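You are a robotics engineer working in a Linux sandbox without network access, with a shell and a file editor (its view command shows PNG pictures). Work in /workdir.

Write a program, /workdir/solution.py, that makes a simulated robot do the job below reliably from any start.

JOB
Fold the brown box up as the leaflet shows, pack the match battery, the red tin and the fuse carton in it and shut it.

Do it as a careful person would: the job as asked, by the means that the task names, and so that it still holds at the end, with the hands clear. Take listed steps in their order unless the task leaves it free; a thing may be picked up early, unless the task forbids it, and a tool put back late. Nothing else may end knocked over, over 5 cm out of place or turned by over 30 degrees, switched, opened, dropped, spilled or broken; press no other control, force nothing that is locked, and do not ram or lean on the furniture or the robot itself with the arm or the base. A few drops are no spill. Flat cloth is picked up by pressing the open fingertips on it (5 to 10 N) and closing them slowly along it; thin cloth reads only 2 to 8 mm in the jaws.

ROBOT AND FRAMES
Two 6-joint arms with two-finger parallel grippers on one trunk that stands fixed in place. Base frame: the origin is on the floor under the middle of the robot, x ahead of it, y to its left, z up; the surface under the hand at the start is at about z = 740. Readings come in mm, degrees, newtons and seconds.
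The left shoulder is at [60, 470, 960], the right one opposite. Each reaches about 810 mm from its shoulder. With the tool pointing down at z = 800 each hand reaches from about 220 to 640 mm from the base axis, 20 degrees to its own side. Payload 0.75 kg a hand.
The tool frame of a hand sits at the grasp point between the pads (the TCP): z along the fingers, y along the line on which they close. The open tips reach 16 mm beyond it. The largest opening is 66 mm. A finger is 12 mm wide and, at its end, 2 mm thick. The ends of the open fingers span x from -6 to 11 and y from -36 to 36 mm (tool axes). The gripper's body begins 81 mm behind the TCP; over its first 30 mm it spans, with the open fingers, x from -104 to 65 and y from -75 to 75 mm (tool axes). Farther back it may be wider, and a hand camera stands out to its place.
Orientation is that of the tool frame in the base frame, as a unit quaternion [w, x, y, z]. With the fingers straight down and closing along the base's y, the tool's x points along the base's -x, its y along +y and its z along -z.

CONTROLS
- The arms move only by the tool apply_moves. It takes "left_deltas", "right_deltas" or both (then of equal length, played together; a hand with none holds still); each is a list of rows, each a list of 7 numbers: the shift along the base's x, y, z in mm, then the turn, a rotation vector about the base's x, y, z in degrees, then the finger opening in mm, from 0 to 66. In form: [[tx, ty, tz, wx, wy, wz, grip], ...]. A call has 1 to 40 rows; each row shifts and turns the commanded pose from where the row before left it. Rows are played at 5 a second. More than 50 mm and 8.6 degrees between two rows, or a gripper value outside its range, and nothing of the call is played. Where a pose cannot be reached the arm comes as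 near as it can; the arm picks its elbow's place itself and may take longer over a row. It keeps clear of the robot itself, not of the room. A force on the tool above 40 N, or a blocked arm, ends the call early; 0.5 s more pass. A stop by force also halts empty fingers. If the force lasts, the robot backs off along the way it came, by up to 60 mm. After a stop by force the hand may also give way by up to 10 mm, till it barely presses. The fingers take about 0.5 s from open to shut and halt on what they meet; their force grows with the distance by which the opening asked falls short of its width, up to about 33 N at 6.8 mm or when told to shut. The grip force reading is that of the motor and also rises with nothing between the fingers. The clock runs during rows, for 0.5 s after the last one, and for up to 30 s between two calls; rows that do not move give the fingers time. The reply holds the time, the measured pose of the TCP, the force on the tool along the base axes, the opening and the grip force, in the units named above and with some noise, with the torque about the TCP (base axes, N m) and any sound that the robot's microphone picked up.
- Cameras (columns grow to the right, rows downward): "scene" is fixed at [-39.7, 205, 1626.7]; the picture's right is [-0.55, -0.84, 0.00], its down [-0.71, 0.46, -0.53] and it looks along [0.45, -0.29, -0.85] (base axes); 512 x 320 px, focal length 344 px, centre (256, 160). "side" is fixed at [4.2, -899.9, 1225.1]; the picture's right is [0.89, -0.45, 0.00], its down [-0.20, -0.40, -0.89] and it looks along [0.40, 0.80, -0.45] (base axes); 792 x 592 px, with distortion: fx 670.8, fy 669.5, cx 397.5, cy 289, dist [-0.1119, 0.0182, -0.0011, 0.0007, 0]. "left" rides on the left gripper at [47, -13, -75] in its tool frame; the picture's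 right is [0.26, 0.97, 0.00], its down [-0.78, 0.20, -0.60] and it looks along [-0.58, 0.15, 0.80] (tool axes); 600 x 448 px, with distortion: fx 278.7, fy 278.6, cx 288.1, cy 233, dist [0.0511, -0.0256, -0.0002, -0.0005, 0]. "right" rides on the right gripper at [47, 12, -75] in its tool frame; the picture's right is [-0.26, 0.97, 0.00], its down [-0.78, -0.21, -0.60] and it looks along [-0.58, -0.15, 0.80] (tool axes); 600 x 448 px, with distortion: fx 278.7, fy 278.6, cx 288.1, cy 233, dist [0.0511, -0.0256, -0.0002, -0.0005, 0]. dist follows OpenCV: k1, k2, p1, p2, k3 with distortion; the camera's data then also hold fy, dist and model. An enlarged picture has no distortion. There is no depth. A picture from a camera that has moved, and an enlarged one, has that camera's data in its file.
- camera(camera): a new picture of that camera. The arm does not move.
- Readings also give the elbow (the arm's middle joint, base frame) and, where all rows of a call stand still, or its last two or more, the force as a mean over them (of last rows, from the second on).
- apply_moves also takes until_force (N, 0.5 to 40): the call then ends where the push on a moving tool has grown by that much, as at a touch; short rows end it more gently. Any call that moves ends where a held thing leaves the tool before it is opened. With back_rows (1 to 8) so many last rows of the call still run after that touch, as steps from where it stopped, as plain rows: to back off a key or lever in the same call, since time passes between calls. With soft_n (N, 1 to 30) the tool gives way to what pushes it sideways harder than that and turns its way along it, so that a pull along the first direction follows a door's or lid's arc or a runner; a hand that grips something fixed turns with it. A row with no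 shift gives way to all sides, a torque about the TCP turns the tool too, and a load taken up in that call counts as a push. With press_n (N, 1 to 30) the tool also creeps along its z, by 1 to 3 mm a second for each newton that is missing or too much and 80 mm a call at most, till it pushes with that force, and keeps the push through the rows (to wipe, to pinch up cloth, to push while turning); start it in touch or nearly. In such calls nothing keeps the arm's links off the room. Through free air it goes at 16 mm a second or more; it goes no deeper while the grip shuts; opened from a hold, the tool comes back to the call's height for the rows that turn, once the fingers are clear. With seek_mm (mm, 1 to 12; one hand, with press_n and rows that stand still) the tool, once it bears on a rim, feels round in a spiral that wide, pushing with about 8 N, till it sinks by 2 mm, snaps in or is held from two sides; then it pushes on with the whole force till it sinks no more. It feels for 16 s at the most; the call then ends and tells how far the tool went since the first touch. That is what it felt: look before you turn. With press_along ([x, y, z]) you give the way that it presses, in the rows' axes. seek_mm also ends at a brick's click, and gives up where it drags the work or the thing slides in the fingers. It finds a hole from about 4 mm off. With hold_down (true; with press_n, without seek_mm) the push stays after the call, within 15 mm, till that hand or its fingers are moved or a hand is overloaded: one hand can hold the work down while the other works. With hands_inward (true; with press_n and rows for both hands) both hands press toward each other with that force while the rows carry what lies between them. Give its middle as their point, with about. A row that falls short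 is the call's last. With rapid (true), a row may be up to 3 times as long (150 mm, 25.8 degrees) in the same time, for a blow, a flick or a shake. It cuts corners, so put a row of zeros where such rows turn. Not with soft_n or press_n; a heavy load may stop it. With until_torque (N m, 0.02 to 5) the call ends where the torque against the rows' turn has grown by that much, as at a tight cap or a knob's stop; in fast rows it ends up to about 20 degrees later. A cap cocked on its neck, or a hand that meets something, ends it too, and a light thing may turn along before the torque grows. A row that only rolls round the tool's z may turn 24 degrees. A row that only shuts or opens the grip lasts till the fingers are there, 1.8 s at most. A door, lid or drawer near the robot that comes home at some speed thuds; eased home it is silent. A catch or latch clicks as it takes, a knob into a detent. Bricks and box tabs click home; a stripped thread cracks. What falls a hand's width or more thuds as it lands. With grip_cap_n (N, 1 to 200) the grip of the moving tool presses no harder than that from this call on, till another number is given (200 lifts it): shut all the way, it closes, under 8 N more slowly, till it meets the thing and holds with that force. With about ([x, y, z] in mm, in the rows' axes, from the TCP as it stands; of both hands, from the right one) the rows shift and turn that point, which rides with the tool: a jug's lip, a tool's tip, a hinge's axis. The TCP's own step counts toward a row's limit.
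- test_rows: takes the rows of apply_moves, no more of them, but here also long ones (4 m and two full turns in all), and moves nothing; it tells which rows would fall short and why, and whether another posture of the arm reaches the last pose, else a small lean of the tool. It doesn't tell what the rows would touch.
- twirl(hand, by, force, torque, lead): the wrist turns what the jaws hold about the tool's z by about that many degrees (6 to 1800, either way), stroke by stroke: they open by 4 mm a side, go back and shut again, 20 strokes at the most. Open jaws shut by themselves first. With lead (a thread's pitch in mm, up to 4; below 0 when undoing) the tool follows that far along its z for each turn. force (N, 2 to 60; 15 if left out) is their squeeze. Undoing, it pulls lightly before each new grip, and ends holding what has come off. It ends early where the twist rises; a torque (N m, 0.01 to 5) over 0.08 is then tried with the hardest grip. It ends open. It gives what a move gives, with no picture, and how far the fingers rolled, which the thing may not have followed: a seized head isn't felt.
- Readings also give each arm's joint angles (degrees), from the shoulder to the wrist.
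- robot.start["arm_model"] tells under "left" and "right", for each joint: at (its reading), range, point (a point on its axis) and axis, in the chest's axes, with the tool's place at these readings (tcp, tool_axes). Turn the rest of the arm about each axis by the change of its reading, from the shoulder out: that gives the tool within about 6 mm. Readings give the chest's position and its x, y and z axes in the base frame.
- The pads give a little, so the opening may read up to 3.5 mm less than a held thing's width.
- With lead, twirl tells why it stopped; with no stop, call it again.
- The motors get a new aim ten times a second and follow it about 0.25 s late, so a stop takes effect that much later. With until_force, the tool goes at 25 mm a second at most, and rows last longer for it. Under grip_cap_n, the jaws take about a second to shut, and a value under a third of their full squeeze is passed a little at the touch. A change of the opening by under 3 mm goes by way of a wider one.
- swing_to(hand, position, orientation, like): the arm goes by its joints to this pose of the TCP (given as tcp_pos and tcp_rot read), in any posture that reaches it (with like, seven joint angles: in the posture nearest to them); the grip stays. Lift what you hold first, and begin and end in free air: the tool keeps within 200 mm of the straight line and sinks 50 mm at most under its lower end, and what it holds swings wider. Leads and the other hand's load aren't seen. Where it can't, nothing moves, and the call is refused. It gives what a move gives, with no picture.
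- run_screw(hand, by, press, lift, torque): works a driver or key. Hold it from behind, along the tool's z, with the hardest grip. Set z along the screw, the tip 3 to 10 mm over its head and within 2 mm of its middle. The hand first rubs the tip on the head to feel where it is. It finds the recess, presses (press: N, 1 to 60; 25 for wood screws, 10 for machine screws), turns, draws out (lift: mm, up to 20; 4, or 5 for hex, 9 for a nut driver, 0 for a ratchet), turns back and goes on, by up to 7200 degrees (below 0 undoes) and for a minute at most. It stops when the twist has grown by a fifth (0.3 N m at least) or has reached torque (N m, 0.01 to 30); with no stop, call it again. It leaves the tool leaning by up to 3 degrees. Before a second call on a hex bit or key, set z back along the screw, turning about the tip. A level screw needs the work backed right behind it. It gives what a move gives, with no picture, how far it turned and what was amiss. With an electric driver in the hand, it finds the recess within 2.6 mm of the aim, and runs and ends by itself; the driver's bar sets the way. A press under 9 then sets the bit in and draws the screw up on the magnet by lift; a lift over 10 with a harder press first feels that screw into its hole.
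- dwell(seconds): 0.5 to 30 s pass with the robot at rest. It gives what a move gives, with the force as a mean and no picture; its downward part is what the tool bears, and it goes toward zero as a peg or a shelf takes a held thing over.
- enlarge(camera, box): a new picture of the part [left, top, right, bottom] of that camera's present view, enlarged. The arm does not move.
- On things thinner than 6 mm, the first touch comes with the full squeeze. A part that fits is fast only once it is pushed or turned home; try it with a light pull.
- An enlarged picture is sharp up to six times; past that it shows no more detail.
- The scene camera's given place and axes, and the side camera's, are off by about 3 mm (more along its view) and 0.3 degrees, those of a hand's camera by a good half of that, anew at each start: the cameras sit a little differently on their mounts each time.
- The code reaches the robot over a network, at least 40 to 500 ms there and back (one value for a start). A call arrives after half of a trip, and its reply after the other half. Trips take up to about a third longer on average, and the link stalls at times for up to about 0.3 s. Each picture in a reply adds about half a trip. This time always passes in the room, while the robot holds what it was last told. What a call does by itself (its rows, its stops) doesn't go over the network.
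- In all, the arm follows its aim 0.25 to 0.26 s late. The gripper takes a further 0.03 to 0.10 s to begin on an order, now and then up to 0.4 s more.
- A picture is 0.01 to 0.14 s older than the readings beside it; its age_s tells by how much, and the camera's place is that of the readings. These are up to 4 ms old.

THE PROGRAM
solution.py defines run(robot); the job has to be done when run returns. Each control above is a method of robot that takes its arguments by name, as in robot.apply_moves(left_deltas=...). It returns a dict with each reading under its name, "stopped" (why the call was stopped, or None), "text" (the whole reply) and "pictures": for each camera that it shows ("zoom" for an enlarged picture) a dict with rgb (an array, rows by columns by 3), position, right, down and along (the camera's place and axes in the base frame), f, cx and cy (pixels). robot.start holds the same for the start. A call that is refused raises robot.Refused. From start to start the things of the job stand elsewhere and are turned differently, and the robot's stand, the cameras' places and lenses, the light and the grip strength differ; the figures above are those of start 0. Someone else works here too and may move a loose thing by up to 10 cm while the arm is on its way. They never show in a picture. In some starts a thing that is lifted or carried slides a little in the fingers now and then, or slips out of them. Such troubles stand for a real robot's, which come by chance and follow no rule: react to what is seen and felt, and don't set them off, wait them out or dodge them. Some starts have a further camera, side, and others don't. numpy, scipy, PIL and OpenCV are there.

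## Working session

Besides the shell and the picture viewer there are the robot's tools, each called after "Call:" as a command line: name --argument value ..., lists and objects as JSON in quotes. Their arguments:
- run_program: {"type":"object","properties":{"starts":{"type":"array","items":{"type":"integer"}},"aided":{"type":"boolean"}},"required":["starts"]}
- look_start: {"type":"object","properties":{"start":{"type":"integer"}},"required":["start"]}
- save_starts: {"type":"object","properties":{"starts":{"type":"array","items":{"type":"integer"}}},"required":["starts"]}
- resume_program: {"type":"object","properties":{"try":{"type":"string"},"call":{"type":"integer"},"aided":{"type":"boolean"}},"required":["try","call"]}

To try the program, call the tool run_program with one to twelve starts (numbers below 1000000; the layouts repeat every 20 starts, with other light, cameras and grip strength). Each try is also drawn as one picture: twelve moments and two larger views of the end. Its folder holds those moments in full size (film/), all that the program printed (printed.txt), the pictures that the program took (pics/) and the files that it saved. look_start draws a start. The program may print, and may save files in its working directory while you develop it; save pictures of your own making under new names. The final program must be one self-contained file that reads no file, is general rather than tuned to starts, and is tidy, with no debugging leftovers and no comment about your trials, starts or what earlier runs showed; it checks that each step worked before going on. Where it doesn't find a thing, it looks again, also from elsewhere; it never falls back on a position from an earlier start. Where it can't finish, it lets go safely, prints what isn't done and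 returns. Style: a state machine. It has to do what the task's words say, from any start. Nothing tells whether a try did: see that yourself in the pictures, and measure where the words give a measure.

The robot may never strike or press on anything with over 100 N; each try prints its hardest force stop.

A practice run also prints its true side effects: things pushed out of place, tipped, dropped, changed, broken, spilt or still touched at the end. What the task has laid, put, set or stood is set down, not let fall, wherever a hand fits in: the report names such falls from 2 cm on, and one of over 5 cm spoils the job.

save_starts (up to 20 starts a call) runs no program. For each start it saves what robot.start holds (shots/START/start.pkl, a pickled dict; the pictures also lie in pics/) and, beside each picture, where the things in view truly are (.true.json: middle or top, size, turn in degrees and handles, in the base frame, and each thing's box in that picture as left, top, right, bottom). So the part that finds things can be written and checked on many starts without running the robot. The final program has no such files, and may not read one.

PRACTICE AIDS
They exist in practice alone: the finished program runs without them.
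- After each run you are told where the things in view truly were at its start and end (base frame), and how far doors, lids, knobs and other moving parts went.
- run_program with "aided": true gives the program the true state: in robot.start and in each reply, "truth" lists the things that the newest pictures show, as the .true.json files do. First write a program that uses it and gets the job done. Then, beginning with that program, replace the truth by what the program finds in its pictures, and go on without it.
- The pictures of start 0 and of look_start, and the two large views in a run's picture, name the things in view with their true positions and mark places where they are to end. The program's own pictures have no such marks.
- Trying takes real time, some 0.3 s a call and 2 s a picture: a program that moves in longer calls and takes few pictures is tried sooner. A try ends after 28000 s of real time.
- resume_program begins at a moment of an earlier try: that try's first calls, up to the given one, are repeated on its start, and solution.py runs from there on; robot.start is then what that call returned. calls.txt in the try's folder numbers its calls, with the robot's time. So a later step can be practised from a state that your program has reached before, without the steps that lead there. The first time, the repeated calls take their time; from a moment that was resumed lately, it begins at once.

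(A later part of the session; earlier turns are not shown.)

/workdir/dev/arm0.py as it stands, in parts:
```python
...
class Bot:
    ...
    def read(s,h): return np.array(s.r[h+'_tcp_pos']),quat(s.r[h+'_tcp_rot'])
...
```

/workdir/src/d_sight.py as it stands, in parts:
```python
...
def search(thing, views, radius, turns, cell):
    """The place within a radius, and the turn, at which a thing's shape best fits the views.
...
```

```bash
cd /workdir; cat > my/sides.py <<'E'
import re,sys,glob
for d in sorted(sum([glob.glob(f'runs/{p}*') for p in sys.argv[2:]],[])):
    ang={}; cur=None; out=[]; print('##',d)
    for l in open(d+'/dbg.txt').read().split('\n')+['===== END']:
        if l.startswith('====='):
            if cur and out: print('  ',cur,' '.join(out))
            cur={'FAR_SIDE':'fs','NEAR_SIDE':'ns','FAR_WING':'fw','NEAR_WING':'nw','FLAP':'flap','CREASE_INNER':'inner'}.get(l.split()[-1]); out=[]
            if cur not in sys.argv[1].split(','): cur=None
            continue
        t=l.split('TRUE')[1] if 'LOOK' in l and 'TRUE' in l else (l if 'LOOK' not in l else '')
        for k,v in re.findall(r'(\w+):(-?\d+)',t): ang[k]=int(v)
        if not cur: continue
        m=re.match(r'\d+ [\d.]+   (\w+) in \[(.*?)\] out \[(.*?)\] phi (\S+) F \[(.*?)\] g (\S+) (\S+)',l)
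        if m and m[1] in('over','130','151','squashed'):
            out.append('%s %d(in %.0f,%.0f F%.0f)'%(m[1][:3],ang.get(cur,0),*map(float,m[2].split()),float(m[5].split()[2])) if m[1]!='over' else 'over %d'%ang.get(cur,0))
        if 'force on the tool' in l: out.append('STOP')
        if 'TROUBLE' in l: out.append(l)
        if 'LOOK' in l and out:
            e=re.search(cur+r':(\d+)',l.split('TRUE')[0]); out.append('=> %s/%s'%(e and e[1],ang.get(cur)))
    
E
python3 my/sides.py fs,ns 095; for d in runs/095*; do grep "held" $d/dbg.txt | grep -o "held \[[^]]*\]" | tr -d '[]' | awk '{printf "%s ", $4}'; echo $d; done
```

```text
## runs/095_start46
   fs over 128 130 131(in -32,1 F14) 151 142(in -31,2 F20) squ 105(in -39,1 F16) => 78/77
   ns over 130 130 130(in -32,-0 F19) 151 142(in -30,0 F26) squ 149(in -39,8 F30) => 82/81
## runs/095_start47
   fs over 131 130 130(in -48,1 F14) 151 142(in -48,2 F19) squ 148(in -52,11 F28) => 83/82
   ns STOP => 2/None
   ns STOP over 130 130 131(in -32,1 F23) 151 143(in -29,1 F24) squ 150(in -34,10 F27) => 83/83
## runs/095_start48
   fs over 130 130 127(in -36,1 F16) 151 143(in -37,2 F20) squ 150(in -44,10 F34) => 83/82
   ns STOP over 130 130 132(in -29,1 F21) 151 149(in -27,2 F28) squ 154(in -38,8 F33) => 88/87
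## runs/095_start53
   fs over 131 130 129(in -45,1 F12) 151 139(in -46,2 F15) squ 145(in -49,10 F26) => 82/81
   fs over 130 130 125(in -56,1 F13) 151 142(in -57,1 F17) squ 142(in -64,7 F23) => 82/81
   ns over 130 130 130(in -33,1 F21) 151 146(in -30,1 F27) squ 146(in -35,8 F28) => 82/80
   ns over 131 STOP 130 95(in -52,2 F0) 151 120(in -47,1 F24) squ 106(in -47,1 F16) => 80/80
   ns over 137 130 134(in -50,1 F23) 151 147(in -50,1 F17) squ 152(in -57,10 F23) => 87/86
## runs/095_start54
   fs over 130 130 132(in -43,0 F17) 151 142(in -42,2 F17) squ 148(in -46,9 F23) => 85/85
   ns over 131 130 131(in -34,-0 F17) 151 144(in -34,-0 F21) squ 149(in -40,8 F26) => 83/82
## runs/095_start55
   fs over 131 130 130(in -48,1 F15) 151 146(in -49,1 F19) squ 153(in -56,7 F25) => 87/87
   ns over 130 130 130(in -31,1 F21) 151 139(in -27,1 F22) squ 145(in -32,7 F23) => 81/79
   ns over 128 130 135(in -55,1 F21) 151 148(in -53,1 F22) squ 155(in -60,7 F22) => 87/87
## runs/095_start57
   fs over 130 130 126(in -41,2 F11) 151 141(in -41,2 F17) squ 147(in -45,9 F24) => 82/81
   ns STOP over 131 130 127(in -31,0 F20) 151 142(in -30,0 F23) squ 147(in -31,5 F25) => 81/80
## runs/095_start67
   fs over 130 130 123(in -45,2 F11) 151 139(in -47,2 F16) squ 98(in -58,2 F14) => 76/76
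   fs over 131 130 124(in -50,2 F12) 151 137(in -49,1 F19) squ 143(in -57,8 F23) => 79/79
   fs over 130 130 131(in -60,2 F14) 151 145(in -58,3 F20) squ 149(in -62,11 F28) => 87/86
   ns over 130 130 131(in -34,1 F23) 151 146(in -33,1 F19) squ 151(in -40,10 F25) => 83/84
32.1 29.7 29.2 29.5 runs/095_start46
30.6 28.8 29.2 30. runs/095_start47
31.5 28.4 32.6 28.6 runs/095_start48
28.6 28.4 30.7 27.9 runs/095_start53
29.6 29. 29.1 29.3 runs/095_start54
31.9 30. 28.8 29.8 runs/095_start55
31.3 29.4 29.4 30. runs/095_start57
28.5 30.3 28.3 30. runs/095_start67
```

```bash
cd /workdir; sed -n '/===.*FAR_SIDE/,$p' runs/095_start46/dbg.txt | grep -v "agree" | head -32 | cut -c1-140; echo; grep -B8 -A3 "was missed" runs/095_start57/dbg.txt | grep -v agree | cut -c1-150;  echo; grep -B6 -A3 "was missed" runs/095_start48/dbg.txt | grep -v agree | cut -c1-150; sed -n 1,95p src/f_pack.py
```

```text
===== 102 148.8 FAR_SIDE
109 156.6   table in [-9.   5.6] out [58.5 -0.6] phi -5 F [ 0.  1. 14.] g 65.8 0.0  | 339 -194 -22
111 159.2   landed in [-9.1  1.3] out [58.7  1.4] phi 0 F [-1. -1. 13.] g 65.9 0.0  | 339 -194 -22
112 160.1   lowered in [-9.   1.5] out [58.7  0. ] phi -1 F [-3. -4. 14.] g 65.8 0.1  | 339 -194 -22
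113 161.2   bite in [-2.8  1.6] out [49.9 -0.5] phi -2 F [-3. -4. 15.] g 50.8 7.3  | 339 -194 -22
114 162.1   roll in [-2.7  1.3] out [50.1 -0.8] phi -2 F [ 4.  2. 24.] g 50.8 7.0  | 339 -194 -22
115 163.2   roll in [-2.6  1.2] out [49.9  0.5] phi -1 F [ 5.  3. 27.] g 50.6 14.3 fs:2 | 339 -194 -22
116 165.1   roll in [-2.8  1.1] out [49.1  7.3] phi 7 F [ 8.  2. 23.] g 50.3 13.6 fs:9 | 338 -194 -22
117 167.8   roll in [0.3 1. ] out [33.5 14.2] phi 22 F [ 4.  1. 24.] g 33.7 0.1 fs:0 | 339 -194 -22
119 170.9   left in [-4.  63.3] out [38.6 80.7] phi 22 F [ 0. -0. -5.] g 44.0 0.1  | 335 -193 -22
124 177.7 LOOK 9 fs:3 | 332.9 -191.8 -21.3   TRUE  | 335 -193 -22
===== 124 177.7 FAR_SIDE
128 183.8   table in [-9.1  5.7] out [58.6 -0.5] phi -5 F [ 2.  1. 12.] g 66.0 0.0  | 335 -193 -22
130 186.4   landed in [-9.5  1.4] out [58.4  1.7] phi 0 F [-1. -3. 10.] g 65.9 0.0  | 335 -193 -22
131 187.3   lowered in [-9.5  1.2] out [58.5 -0.4] phi -1 F [-6. -6. 13.] g 66.0 0.0  | 335 -193 -22
132 188.4   bite in [-1.9  1.5] out [50.2 -0.8] phi -2 F [-2. -5.  9.] g 50.1 6.2  | 335 -192 -22
133 189.3   roll in [-1.6  1.3] out [50.4 -1. ] phi -2 F [ 3.  2. 23.] g 50.0 5.3  | 335 -192 -22
134 190.4   roll in [-1.6  1.2] out [50.   0.8] phi -0 F [ 7.  5. 25.] g 49.6 14.5 fs:2 | 335 -192 -22
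135 192.3   roll in [-1.7  1. ] out [49.9  7.1] phi 7 F [ 7.  1. 26.] g 49.9 14.1 fs:10 | 335 -192 -22
136 195.1   roll in [0.7 0.9] out [34.4 14.3] phi 22 F [ 3. -1. 26.] g 34.2 0.0 fs:0 | 335 -192 -22
138 197.9   left in [-3.7 65.5] out [38.5 83.2] phi 23 F [ 0. -1. -4.] g 43.8 0.1  | 333 -191 -21
142 202.6 LOOK 10 fs:2 | 330.8 -190.1 -21.1   TRUE  | 333 -191 -21
===== 142 202.6 FAR_SIDE
146 208.1 R pressed [  0.7 -30.5   3.5] F [ 1. -0. 12.] g 29.4 0.1  | 333 -191 -21
147 209.6 R dragged [  3.2 -34.9   3.7] F [-1.  7. 10.] g 30.1 1.0  | 338 -205 -21
148 210.9 R dragged [  2.6 -31.    3.3] F [  1. -10.  19.] g 28.7 0.0  | 338 -202 -22
155 219.1 LOOK 11 fs:3 | 334.3 -202.9 -21.5   TRUE  | 337 -203 -22
162 227.8   table in [-8.9  4.8] out [58.  -0.7] phi -5 F [-1. -0. 14.] g 65.1 0.0  | 337 -203 -22
164 230.4   landed in [-9.   1.3] out [58.9  1.4] phi 0 F [-3. -4. 15.] g 65.9 1.6  | 337 -203 -22
165 231.3   lowered in [-9.1  1.4] out [58.7 -0.1] phi -1 F [-3. -5. 12.] g 65.8 0.1  | 337 -203 -22
166 232.4   bite in [-2.1  1.5] out [50.4 -0.6] phi -2 F [-4. -5. 13.] g 50.5 6.8  | 336 -203 -22
167 233.4   roll in [-1.1  1.4] out [50.1 -0.8] phi -3 F [ 2.  2. 20.] g 49.3 4.5  | 336 -203 -22

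scan fuse carton 0.74 [474.  86. 740.] 120
56 SPOT 3 match battery 0.91 [327. 157. 740.] -19 TRUE [319.0, 161.0, 749.0] -18.0 0
58 SPOT 4 red tin 0.90 [371.  36. 740.] 0 TRUE [365.0, 40.0, 751.0] -36.0 0
60 SPOT 5 fuse carton 0.94 [476.  84. 740.] -76 TRUE [468.0, 88.0, 750.0] -73.0 0
62 SPOT 6 match battery 0.91 [327. 157. 740.] -19 TRUE [319.0, 161.0, 749.0] -18.0 0
   glance 0.83 [2. 0. 0.]
66 87.7 L around [-126.7  369.9    3.9] F [-2.  0.  4.] g 54.2 0.0  | 330 -229 -17
67 90.7 L gripped [-125.3  370.8    2.7] F [ 1. -1.  2.] g 0.0 2.4  | 330 -229 -17
TROUBLE the match battery was missed
===== 69 93.6 MAKE_ROOM
71 SPOT 7 match battery 0.85 [422. 192. 740.] -25 TRUE [412.0, 197.0, 749.0] -24.0 0
   glance 0.84 [-2.  0.  0.]

57 SPOT 4 red tin 0.92 [377. 100. 740.] 0 TRUE [374.0, 103.0, 751.0] -24.0 0
59 SPOT 5 fuse carton 1.09 [561.  65. 740.] 79 TRUE [557.0, 69.0, 750.0] 79.0 0
61 SPOT 6 match battery 0.91 [490. 242. 740.] 30 TRUE [484.0, 245.0, 749.0] 30.0 0
   glance 0.89 [2. 4. 0.]
68 87.8 L around [ -1.6 471.1   4.7] F [ 1. -0.  3.] g 53.8 0.0  | 334 -199 -19
69 89.4 L gripped [ -1.9 471.    4.3] F [ 0. -0.  2.] g 0.0 16.5  | 334 -199 -19
TROUBLE the match battery was missed
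===== 71 92.2 MAKE_ROOM
73 SPOT 7 match battery 0.43 [519. 325. 740.] 30 TRUE [512.0, 328.0, 749.0] 31.0 0
75 SPOT 8 match battery 0.45 [520. 325. 740.] 30 TRUE [512.0, 328.0, 749.0] 31.0 0

# ---------------------------------------------------------------- packing

GRASP_HEIGHT = 4.0    # of the fingertips over an item's underside


def clearance(point, outlines):
    """How far a point lies from the nearest of some outlines, seen from above."""
    return min([-cv2.pointPolygonTest(np.float32(outline[:, :2]), tuple(point[:2].tolist()), True)
                for outline in outlines] + [np.inf])


def grasp(hand, item, obstacles, pitches):
    """The most upright way, and of those the roomiest, to hold an item across its width, or None."""
    away = atan2(*(item.centre - hand.shoulder)[1::-1])
    yaws = away + vec(0, 30, -30, 60, -60, 90) if item.round else [away + wrap(item.yaw - away, 180)]
    point, half = item.centre + GRASP_HEIGHT * Z, item.size[1] / 2 + 10

    def room(turn):
        return min(20, *[clearance(point + side * turn[:, 1], obstacles) for side in (-half, half)])

    for pitch in pitches:
        turns = [hand.easiest(point, leaning(upright(level(yaw)), level(yaw), pitch)) for yaw in yaws]
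        turns = [turn for turn in turns
                 if room(turn) > 2 and all(hand.reaches(point + up * Z, turn) for up in (0, 70))]
        if turns:
            return max(turns, key=room)
    return None


def holds(hand):
    return 12 < hand.gap < 64 and hand.squeeze > 4


def pick_up(hand, item, turn, confirm):
    """Tells whether the item is in the hand."""
    point = item.centre + GRASP_HEIGHT * Z
    hand.travel(point + 60 * Z, turn, OPEN)
    confirm()
    hand.settle(point + 28 * Z, turn, within=2.5)
    hand.move(Goal(grip=item.size[1] + 20), Goal(point), step=12)
    note("around", hand)  #D
    hand.move(Goal(grip=0, rows=4), grip_cap_n=22)
    note("gripped", hand)  #D
    return holds(hand)


def carry(hand, item, turn, spot, yaw, lift):
    """Lift the held item, take it over a spot, turned as told or end for end, and set it down.

    Tells whether it stayed in the hand.
    """
    point = spot + GRASP_HEIGHT * Z
    spins = range(-90, 91, 15) if item.round else [yaw - item.yaw + half for half in (0, 180)]
    choices = [(abs(wrap(spin)), about_z(spin) @ turn) for spin in spins]
    choices = [choice for choice in choices
               if all(hand.reaches(point + up * Z, choice[1], 1) for up in (0, lift))]
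    if not choices:
        raise Trouble(f"the {item.name} cannot be set down there")
    turn = min(choices, key=lambda choice: choice[0])[1]
    hand.move(Goal(hand.at() + 30 * Z), step=20)
    if holds(hand):
        hand.move(Goal(vec(*hand.at()[:2], point[2] + lift)), Goal(point + lift * Z, turn), step=25)
    if holds(hand):
        hand.settle(point + 26 * Z, turn, within=3)
        hand.move(Goal(point + 4 * Z), Goal(point - Z), Goal(force=-5 * Z, rows=2), step=8)
    note("set", hand)  #D
    stayed = holds(hand)
    hand.push(Goal(force=-2 * Z, grip=min(OPEN, item.size[1] + 14), rows=3), grip_cap_n=FULL_GRIP)
    hand.rise(spot[2] + 80)
    return stayed


# ---------------------------------------------------------------- the lid

class Lid:
    """The right hand raises the lid from behind and braces it, the left one tucks the flap in."""

    def __init__(self, link, box):
        self.link, self.left, self.right, self.box = link, link.left, link.right, box
        self.ahead = box.way(0, 1)

    def bent(self, back, lid, flap=None):
        return self.box.bent(back=back, lid=lid, flap=flap or self.box.angle["flap"])

    def on_lid(self, back, lid, distance):
        return self.bent(back, lid).on("lid", 0, PANELS["lid"].pivot[1] - distance, 0)

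    def rolled(self, hand, roll):
        """Closing along the box's length, with the fingers pointing ahead by `roll`."""
        straight = hand.easiest(self.box.at(0, -60, 60), upright(self.box.way(1, 0)))
        return leaning(straight, self.ahead, roll)

    def finger(self, hand, gap, ahead):
        """The tip of the finger that is ahead (1) or behind (-1)."""
```

```bash
cd /workdir; wc -l src/*.py; cat mk.sh fin.sh s.sh; cat src/g_job.py
```

```text
   85 src/a_geom.py
  148 src/b_blank.py
  318 src/c_arm.py
  345 src/d_sight.py
  374 src/e_fold.py
  225 src/f_pack.py
  430 src/g_job.py
    7 src/t1.py
    7 src/t2.py
    7 src/t3.py
   12 src/t4.py
   11 src/t5.py
   10 src/t6.py
   10 src/t7.py
    8 src/t8.py
   62 src/z_dev.py
 2059 total
# usage: sh mk.sh [STOP] [run call]
cd /workdir/src; cat a_*.py b_*.py c_*.py d_*.py e_*.py f_*.py g_*.py z_dev.py > ../solution.py; cd ..
[ -n "$1" ] && echo "STOP='$1'" >> solution.py
[ -n "$2" ] && echo "RESUME=('$2',$3)" >> solution.py
python3 -m py_compile solution.py; python3 -m pyflakes solution.py 2>/dev/null | head
# final build: no dev lines
cd /workdir/src; cat a_*.py b_*.py c_*.py d_*.py e_*.py f_*.py g_*.py | grep -v '#D$' > ../solution.py; cd ..
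python3 -m py_compile solution.py; python3 -m pyflakes solution.py 2>/dev/null | head; awk 'length>110{print FILENAME": "FNR" long "length}' solution.py; grep -n "say(\|note(\|#D" solution.py
# usage: sh s.sh [run]  : overview of a run
for d in $(ls -d runs/${1:-$(ls runs | tail -1 | cut -c1-3)}*); do echo "#### $d"; grep "=====\|TROUBLE\|>>\|FAILED\|SPOT\|scan" $d/dbg.txt | grep -v "held thing" | cut -c1-${W:-150}; grep LOOK $d/dbg.txt | tail -1 | cut -c1-260; cat $d/printed.txt | tail -8; done

# ---------------------------------------------------------------- the job

class State(Enum):
    FIND = "find the blank"
    MAKE_ROOM = "make room for folding"
    FAR_SIDE = "raise the far side wall"
    NEAR_SIDE = "raise the near side wall"
    EARS = "turn the four ears in"
    CREASE_INNER = "crease the inner wall"
    FRONT = "roll the front wall over and lock it"
    FAR_WING = "raise the far wing"
    NEAR_WING = "raise the near wing"
    FLAP = "raise the flap"
    PACK = "pack the battery, the tin and the carton"
    SHUT = "shut the lid"
    DONE = "done"


MOST_TRIES = {State.MAKE_ROOM: 12, State.PACK: 16}
USUAL_TRIES = 6

# Where the box must stand (x, y, yaw, and how exactly) for the hands to reach what they work on.
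FAR_STATION, NEAR_STATION, EAR_STATION = (335, -200, 0, 10), (408, -230, 0, 10), (375, -230, 0, 10)
FRONT_STATION, FAR_WING_STATION, NEAR_WING_STATION = (368, 0, -5, 10), (368, 0, -5, 22), (372, 40, 8, 10)
LID_STATION = (360, 48, 8, 22)
WORK_ZONE = (560, 215)       # the box and the hands need the table short of this x and y
EASY_REACH = 550             # from the shoulder, with the fingers straight down
PARKING = [vec(x, 268, TABLE) for x in range(270, 531, 10)]
FLOOR_MIDDLE, FLOOR_HALF = vec(0, -3), vec(101.5, 80)      # of the folded box, inside
RESTING = {"left": vec(290, 340, TABLE + 190), "right": vec(290, -480, TABLE + 190)}
SIDE_SQUASH, WING_SQUASH = (164, 24), (175, 18)            # how far and how hard they are pressed over
SIDES = ("near side", "far side")
EARS = ("near back ear", "far back ear", "far front ear", "near front ear")

# To learn a hand's errors: where on the blank it looks, from which side, how far off and how high,
# and how the picture is turned.
LEARNING_VIEWS = [(-70, 0, 40, 380, 0), (60, 70, 140, 300, 55), (-200, 70, 120, 240, 80),
                  (-70, 0, 240, 280, -80), (-200, -70, 140, 300, -50), (100, -70, 120, 230, -20),
                  (-70, 180, 60, 330, 30)]


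class Job:
    """Each state is the method of its name, and returns the state that comes next."""

    def __init__(self, robot):
        self.link = Link(robot)
        self.left, self.right = self.link.left, self.link.right
        self.sight = Sight(self.link)
        self.box = Box(vec(370, -130, TABLE), 0)
        self.tries = Counter()
        self.seen_by = []         # the hands that have seen the box since it was last touched
        self.loose = []           # the panels that were worked on since then
        self.items = [Item("match battery", (96, 34, 19), "black", (0, -38)),
                      Item("red tin", (50, 50, 22), "red", (-42, 22)),
                      Item("fuse carton", (62, 42, 21), "yellow", (38, 22))]

    def run(self, state=State.FIND):
        setbacks = Trouble, self.link.robot.Refused
        while state is not State.DONE and self.tries[state] < MOST_TRIES.get(state, USUAL_TRIES):
            self.tries[state] += 1
            if checkpoint(self, state): return  #D
            print(f"At {self.link.reply['clock']:.0f} s: {state.value}")
            try:
                state = getattr(self, state.name.lower())()
            except setbacks as setback:
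                say("TROUBLE", setback)  #D
                print(f"Setback: {setback}")
                self.seen_by = []
                with suppress(*setbacks):
                    self.let_go()
        with suppress(*setbacks):
            self.let_go()
            self.rest(self.left)
            self.rest(self.right)
        if state is State.DONE:
            print("The box is folded, packed and shut.")
        else:
            print("Not done: " + "; ".join(step.value for step in list(State)[list(State).index(state):-1]))

    # ------------------------------------------------------------ what the states share

    def let_go(self):
        for hand in (self.left, self.right):
            if hand.at()[2] < self.link.clear_height - 30 or hand.squeeze > 4:
                hand.let_go(min(OPEN, hand.gap + 22))
                hand.rise(self.link.clear_height)

    def rest(self, hand):
        spot = RESTING[hand.name]
        if norm(hand.at() - spot) > 60:
            hand.travel(spot, hand.easiest(spot, upright(-X)), OPEN)

    def other(self, hand):
        return self.left if hand is self.right else self.right

    def touched(self, *panels, **angles):
        """The box has been handled: it may have shifted, and these panels have moved."""
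        self.box = self.box.bent(**angles)
        self.seen_by, self.loose = [], list(dict.fromkeys([*self.loose, *panels, *angles]))

    def survey(self, hand, name, attempt):
        """Two pictures of the box, from either side of a panel's crease."""
        box, panel = self.box, PANELS[name]
        middle, pivot = box.at(0, -70), box.at(*panel.pivot)
        out = about_z(40 * attempt) @ box.way(*panel.outward)
        eyes = [(middle - 80 * out + 370 * Z, middle), (pivot + 50 * out + 340 * Z, (middle + pivot) / 2)]
        self.rest(self.other(hand))
        return [self.sight.view_from(hand, eye, target, box.way(0, 1)) for eye, target in eyes]

    def look(self, hands, name):
        """Find out how the box stands now, unless these hands have seen that."""
        if all(hand in self.seen_by for hand in hands):
            return
        for attempt in range(3):
            views = [view for hand in hands for view in self.survey(hand, name, attempt)]
            if attempt:
                _, self.box = search(self.box, views + self.sight.fixed_views(), 300, range(-90, 91, 6), 8)
            if "lid" in self.loose:
                self.box = self.sight.opened(self.box, views)
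            _, box = search(self.box, views, 130, range(-24, 25, 3), 4)
            box = self.sight.fit(box, views, self.loose)
            keep(self, views, box)  #D
            if box:
                self.box, self.seen_by, self.loose = box, list(hands), []
                self.link.clear_height = np.concatenate(box.corners())[:, 2].max(initial=TABLE + 55) + 30
                return
        raise Trouble("the box is not to be seen")

    def confirmer(self, hand, thing):
        return lambda: self.sight.confirm(hand, thing)

    def slide(self, there):
        """Move the box by a side wall that stands, or else by pressing on it."""
        hand, box = self.right, self.box
        if box.raised > 25:
            self.rest(self.right)
            self.touched()
            lid = Lid(self.link, box)
            lid.hold_box()
            self.box = there
            lid.haul(there)
            return
        self.rest(self.left)
        for name in self.walls:
            for along in (0, 40, -40):
                crease = Crease(hand, box, name, along)
                goal = crease.hauled(box, there, 18, 15 if name == "far side" else 0)
                if all(point[0] > 250 and hand.reaches(point + up * Z, turn, 6) for up in (0, 60)
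                       for point, turn in ((crease.line, crease.straight), (goal.point, goal.turn))):
                    held = crease.pinch(box.angle[name], 18, self.confirmer(hand, box))
                    self.touched()
                    if held:
                        self.box = there
                        hand.move(goal, step=16, swing=3)
                        note('hauled', hand)  #D
                        hand.settle(goal.point, goal.turn, within=4)
                        note('hauled', hand)  #D
                    crease.leave()
                    return
        for v in (-30, 30, -110, -200):
            spot, shift = box.at(0, v, CARD), there.centre - box.centre
            turn = hand.easiest(spot, upright(box.way(1, 0)))
            if hand.reaches(spot, turn, 6) and hand.reaches(spot + shift, turn, 6):
                press_on(hand, spot, turn, 30, 16, self.confirmer(hand, box))
                self.box = box.moved(there.centre, box.yaw)
                self.touched()
                drag(hand, shift, 16)
                return
        raise Trouble("the box lies out of reach")

    @property
    def walls(self):
        """The side walls that stand."""
        return [name for name in SIDES if self.box.angle[name] > 55]

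    def bring(self, station, name, hands):
        """Have the box stand at a station, seen by these hands. The flat blank keeps its turn."""
        self.look(self.seen_by or hands, name)
        x, y, yaw, within = station
        for slack in within * vec(1, 1.5, 2):
            there = (self.box.moved((x, y), yaw) if self.walls
                     else self.box.moved((x, np.clip(self.box.centre[1], y - 100, y)), self.box.yaw))
            if norm(self.box.centre - there.centre) < slack and abs(self.box.yaw - there.yaw) < slack / 2:
                self.look(hands, name)
                return
            self.look([self.right], name)
            self.slide(there)
            self.look(hands, name)
        raise Trouble("the box does not slide")

    def stand(self, name, station, enough, squash=None, overbend=True):
        """Fold a panel up, and on to the angle `squash`. Tells whether it keeps the angle `enough`."""
        self.look(self.seen_by or [self.right], name)
        if self.box.angle[name] < enough:
            self.bring(station, name, [self.right])
            rest, crease = self.box.angle[name], Crease(self.right, self.box, name)
            crease.land(rest, self.confirmer(self.right, self.box))
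            self.touched(name)
            if (rest >= LYING or crease.break_in()) and crease.stand_up(rest < LYING):
                self.touched(**{name: enough + 6})
                if overbend:
                    crease.overbend(47, .5)
                if squash:
                    crease.squash(*squash)
            crease.leave()
            self.look([self.right], name)
        return self.box.angle[name] >= enough

    def scan_items(self, items, attempt):
        """Look for items over the whole table."""
        self.rest(self.right)
        across = about_z(25 * attempt) @ Y
        views = [self.sight.view_from(self.left, vec(x, y, TABLE + 370), vec(x + 50, y - 30, TABLE), across)
                 for x, y in ((270, 200 - 100 * attempt), (460, 200 - 100 * attempt))]
        views += self.sight.fixed_views()
        for item in items:
            item.centre, item.yaw = vec(430, 130, TABLE), 0
            score, found = search(item, views, 330, [0] if item.round else range(0, 180, 15), 4)
            item.centre, item.yaw = found.centre, found.yaw
            say("scan", item.name, "%.2f" % score, item.centre, item.yaw)  #D

    def spot(self, item, view, radius):
        """Tells whether a view shows an item within a radius of where it was, and notes its place."""
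        _, found = search(item, [view], radius, [0] if item.round else range(0, 180, 10), 3)
        found.centre[2] = TABLE + CARD * self.inside(found, 0)
        score, found = search(found, [view], 12, [0] if item.round else range(-8, 9, 2), 1)
        item_note(self, found, score, view)  #D
        if score > .55:
            item.centre, item.yaw = found.centre, wrap(found.yaw, 180)
        return score > .55

    def locate(self, item):
        """Look at an item from close by; glare or a finger may hide it, or it may have been moved."""
        for attempt in range(4):
            if attempt or item.centre is None:
                self.scan_items([item], max(0, attempt - 1))
            self.rest(self.right)
            for offset in (vec(-30, 0, 260), vec(-110, 90, 250)):
                view = self.sight.view_from(self.left, item.centre + offset, item.centre, Y)
                if self.spot(item, view, 130):
                    return
        raise Trouble(f"the {item.name} is not to be seen")

    def inside(self, item, margin):
        """Whether an item lies on the box's floor, by a margin clear of its walls."""
        corners = self.box.local(item.footprint)[:, :2]
        return bool(np.all(abs(corners - FLOOR_MIDDLE) < FLOOR_HALF - margin))

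    def obstacles(self, item):
        """The outlines of the other items, and of the panels that stand."""
        return ([other.footprint for other in self.items if other is not item]
                + [corners for corners in self.box.corners() if corners[:, 2].max() > TABLE + 20])

    def move_item(self, item, turn, spot, yaw, lift):
        if not pick_up(self.left, item, turn, self.confirmer(self.left, item)):
            raise Trouble(f"the {item.name} was missed")
        item.dropped = not carry(self.left, item, turn, spot, yaw, lift)
        if item.dropped:
            item.centre = vec(*self.left.at()[:2], TABLE)
            self.touched()
            self.locate(item)
        else:
            item.centre, item.yaw = spot, yaw

    def draw_item(self, item, spot, most):
        """Draw an item that cannot be gripped toward a spot, by pressing on it."""
        hand, top, way = self.left, item.centre + item.size[2] * Z, (spot - item.centre) * [1, 1, 0]
        shift = way * min(1, most / max(1, norm(way)))
        turn = hand.leaned_to_reach([top, top + 30 * Z], upright(hand.shoulder - top))
        press_on(hand, top + 4 * Z, turn, 16, 12, self.confirmer(hand, item))
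        item.centre, item.dropped = item.centre + shift, False
        self.touched()
        drag(hand, shift, 12)

    def park(self, item):
        """Put an item aside, well within reach."""
        obstacles = self.obstacles(item)
        turn = grasp(self.left, item, obstacles, (0, 8, 16))
        if turn is None:
            self.draw_item(item, np.mean(PARKING, 0), max(30, self.distance(item) - EASY_REACH))
        else:
            merits = [min(clearance(spot, obstacles), 220) - norm(spot - item.centre) / 20
                      for spot in PARKING]
            self.move_item(item, turn, PARKING[np.argmax(merits)], 0, 34)

    def distance(self, item):
        """From the left shoulder, seen from above."""
        return norm((item.centre - self.left.shoulder)[:2])

    # ------------------------------------------------------------ the states

    def find(self):
        """Find the blank, and learn each hand's errors from several pictures of it."""
        self.sight.forget()
        views = self.sight.fixed_views() + [self.sight.picture(hand) for hand in (self.left, self.right)]
        _, box = search(Box(vec(370, -130, TABLE), 0), views, 320, range(-180, 180, 4), 7)
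        views = []
        for hand in (self.left, self.right):
            self.rest(self.other(hand))
            for v, side, distance, height, spin in LEARNING_VIEWS:
                target = box.at(0, v)
                back = about_z(side) @ unit((hand.shoulder - target) * [1, 1, 0])
                views.append(self.sight.view_from(hand, target + distance * back + height * Z, target,
                                                  about_z(spin) @ box.way(0, 1), .01))
        found = self.sight.fit(box, views, reaches=(50, 40, 30, 20, 12, 8, 5, 5))
        keep(self, views, found, box)  #D
        if not found:
            raise Trouble("the blank is not to be seen")
        self.box, self.seen_by = found, [self.left, self.right]
        return State.MAKE_ROOM

    def make_room(self):
        if any(item.centre is None for item in self.items):
            self.bring(FAR_STATION, "far side", [self.right])
            self.scan_items(self.items, 0)
            for item in self.items:
                self.locate(item)
        for item in sorted(self.items, key=self.distance):
            if np.any(np.all(item.footprint[:, :2] < WORK_ZONE, 1)) or self.distance(item) > EASY_REACH + 20:
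                self.locate(item)
                self.park(item)
                return State.MAKE_ROOM
        return State.FAR_SIDE

    def far_side(self):
        enough = min(82, 88 - 2.5 * self.tries[State.FAR_SIDE])
        return State.NEAR_SIDE if self.stand("far side", FAR_STATION, enough, SIDE_SQUASH) else State.FAR_SIDE

    def near_side(self):
        enough = min(82, 88 - 2.5 * self.tries[State.NEAR_SIDE])
        return State.EARS if self.stand("near side", NEAR_STATION, enough, SIDE_SQUASH) else State.NEAR_SIDE

    def ears(self):
        self.bring(EAR_STATION, "front", [self.right, self.left])
        ears = [name for name in EARS if self.box.angle[name] < 70]
        if not ears:
            return State.CREASE_INNER
        self.sight.confirm(self.left, self.box)
        pin(self.left, self.box.at(0, 184, CARD), self.box.way(0, -1), 42, OPEN)
        self.touched()
        for name in ears:
            self.box.angle[name] = twist_ear(self.right, self.box, name)
        self.left.let_go()
        done = all(self.box.angle[name] >= 70 for name in EARS)
        return State.CREASE_INNER if done else State.EARS

    def crease_inner(self):
        return State.FRONT if self.stand("inner", EAR_STATION, 33, overbend=False) else State.CREASE_INNER

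    def front(self):
        self.bring(FRONT_STATION, "front", [self.left, self.right])
        roll = Roll(self.link, self.box)
        self.sight.confirm(self.right, self.box)
        pin(self.right, self.box.at(0, -35, CARD), self.box.way(0, 1), 30, 18)
        self.touched(front=50, top=30, inner=75)
        roll.push_up()
        rolled = roll.roll_over()
        self.right.let_go()
        self.right.rise(TABLE + 90)
        if rolled and roll.lock():
            self.box = self.box.bent(front=90, top=80, inner=100, **dict.fromkeys(SIDES, 90))
            self.loose = ["front"]
        self.left.let_go(20, 2)
        self.left.let_go(40, 0)
        self.left.rise(TABLE + 110)
        self.look([self.right], "front")
        return State.FAR_WING if self.box.angle["front"] > 78 else State.FRONT

    def far_wing(self):
        enough = 90 - 2 * self.tries[State.FAR_WING]
        return State.NEAR_WING if self.stand("far wing", FAR_WING_STATION, enough, WING_SQUASH) else State.FAR_WING

    def near_wing(self):
        enough = 90 - 2 * self.tries[State.NEAR_WING]
        return State.FLAP if self.stand("near wing", NEAR_WING_STATION, enough, WING_SQUASH) else State.NEAR_WING

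    def flap(self):
        return State.PACK if self.stand("flap", LID_STATION, 58) else State.FLAP

    def pack(self):
        self.bring(LID_STATION, "base", [self.left])
        for item in self.items:
            if item.dropped or not self.inside(item, 6):
                self.locate(item)
                turn = grasp(self.left, item, self.obstacles(item), (0, 8))
                berth = self.box.at(*item.berth, CARD)
                if turn is not None:
                    self.move_item(item, turn, berth, self.box.yaw, 70)
                elif self.inside(item, -6):
                    self.draw_item(item, berth, 30)
                else:
                    self.park(item)
                return State.PACK
        self.touched()
        self.look([self.right, self.left], "base")
        view = self.sight.view_from(self.left, self.box.at(-20, 20, 300), self.box.centre, self.box.way(0, 1))
        for item in self.items:
            if not self.spot(item, view, 90):
                self.locate(item)
        return State.SHUT if all(self.inside(item, 6) for item in self.items) else State.PACK

    def shut(self):
        self.look([self.right, self.left], "base")
        if self.box.raised < 150:
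            self.bring(LID_STATION, "base", [self.right, self.left])
        lid, raised = Lid(self.link, self.box), self.box.raised
        self.sight.confirm(self.left, self.box)
        self.touched("back", "lid")
        if raised < 150:
            lid.hold_box()
            if raised < 25:
                lid.lift()
            if raised < 55:
                lid.raise_from_behind()
            else:
                self.right.travel(self.box.at(0, -290, 140), lid.rolled(self.right, 62), 0)
            lid.push_back_wall()
            lid.fold_over()
            lid.release_box()
            lid.tuck()
            lid.withdraw()
        else:
            lid.press_home()
        self.look([self.left], "near side")
        return State.DONE if self.box.raised > 173 else State.SHUT


def run(robot):
    Job(robot).run()
```

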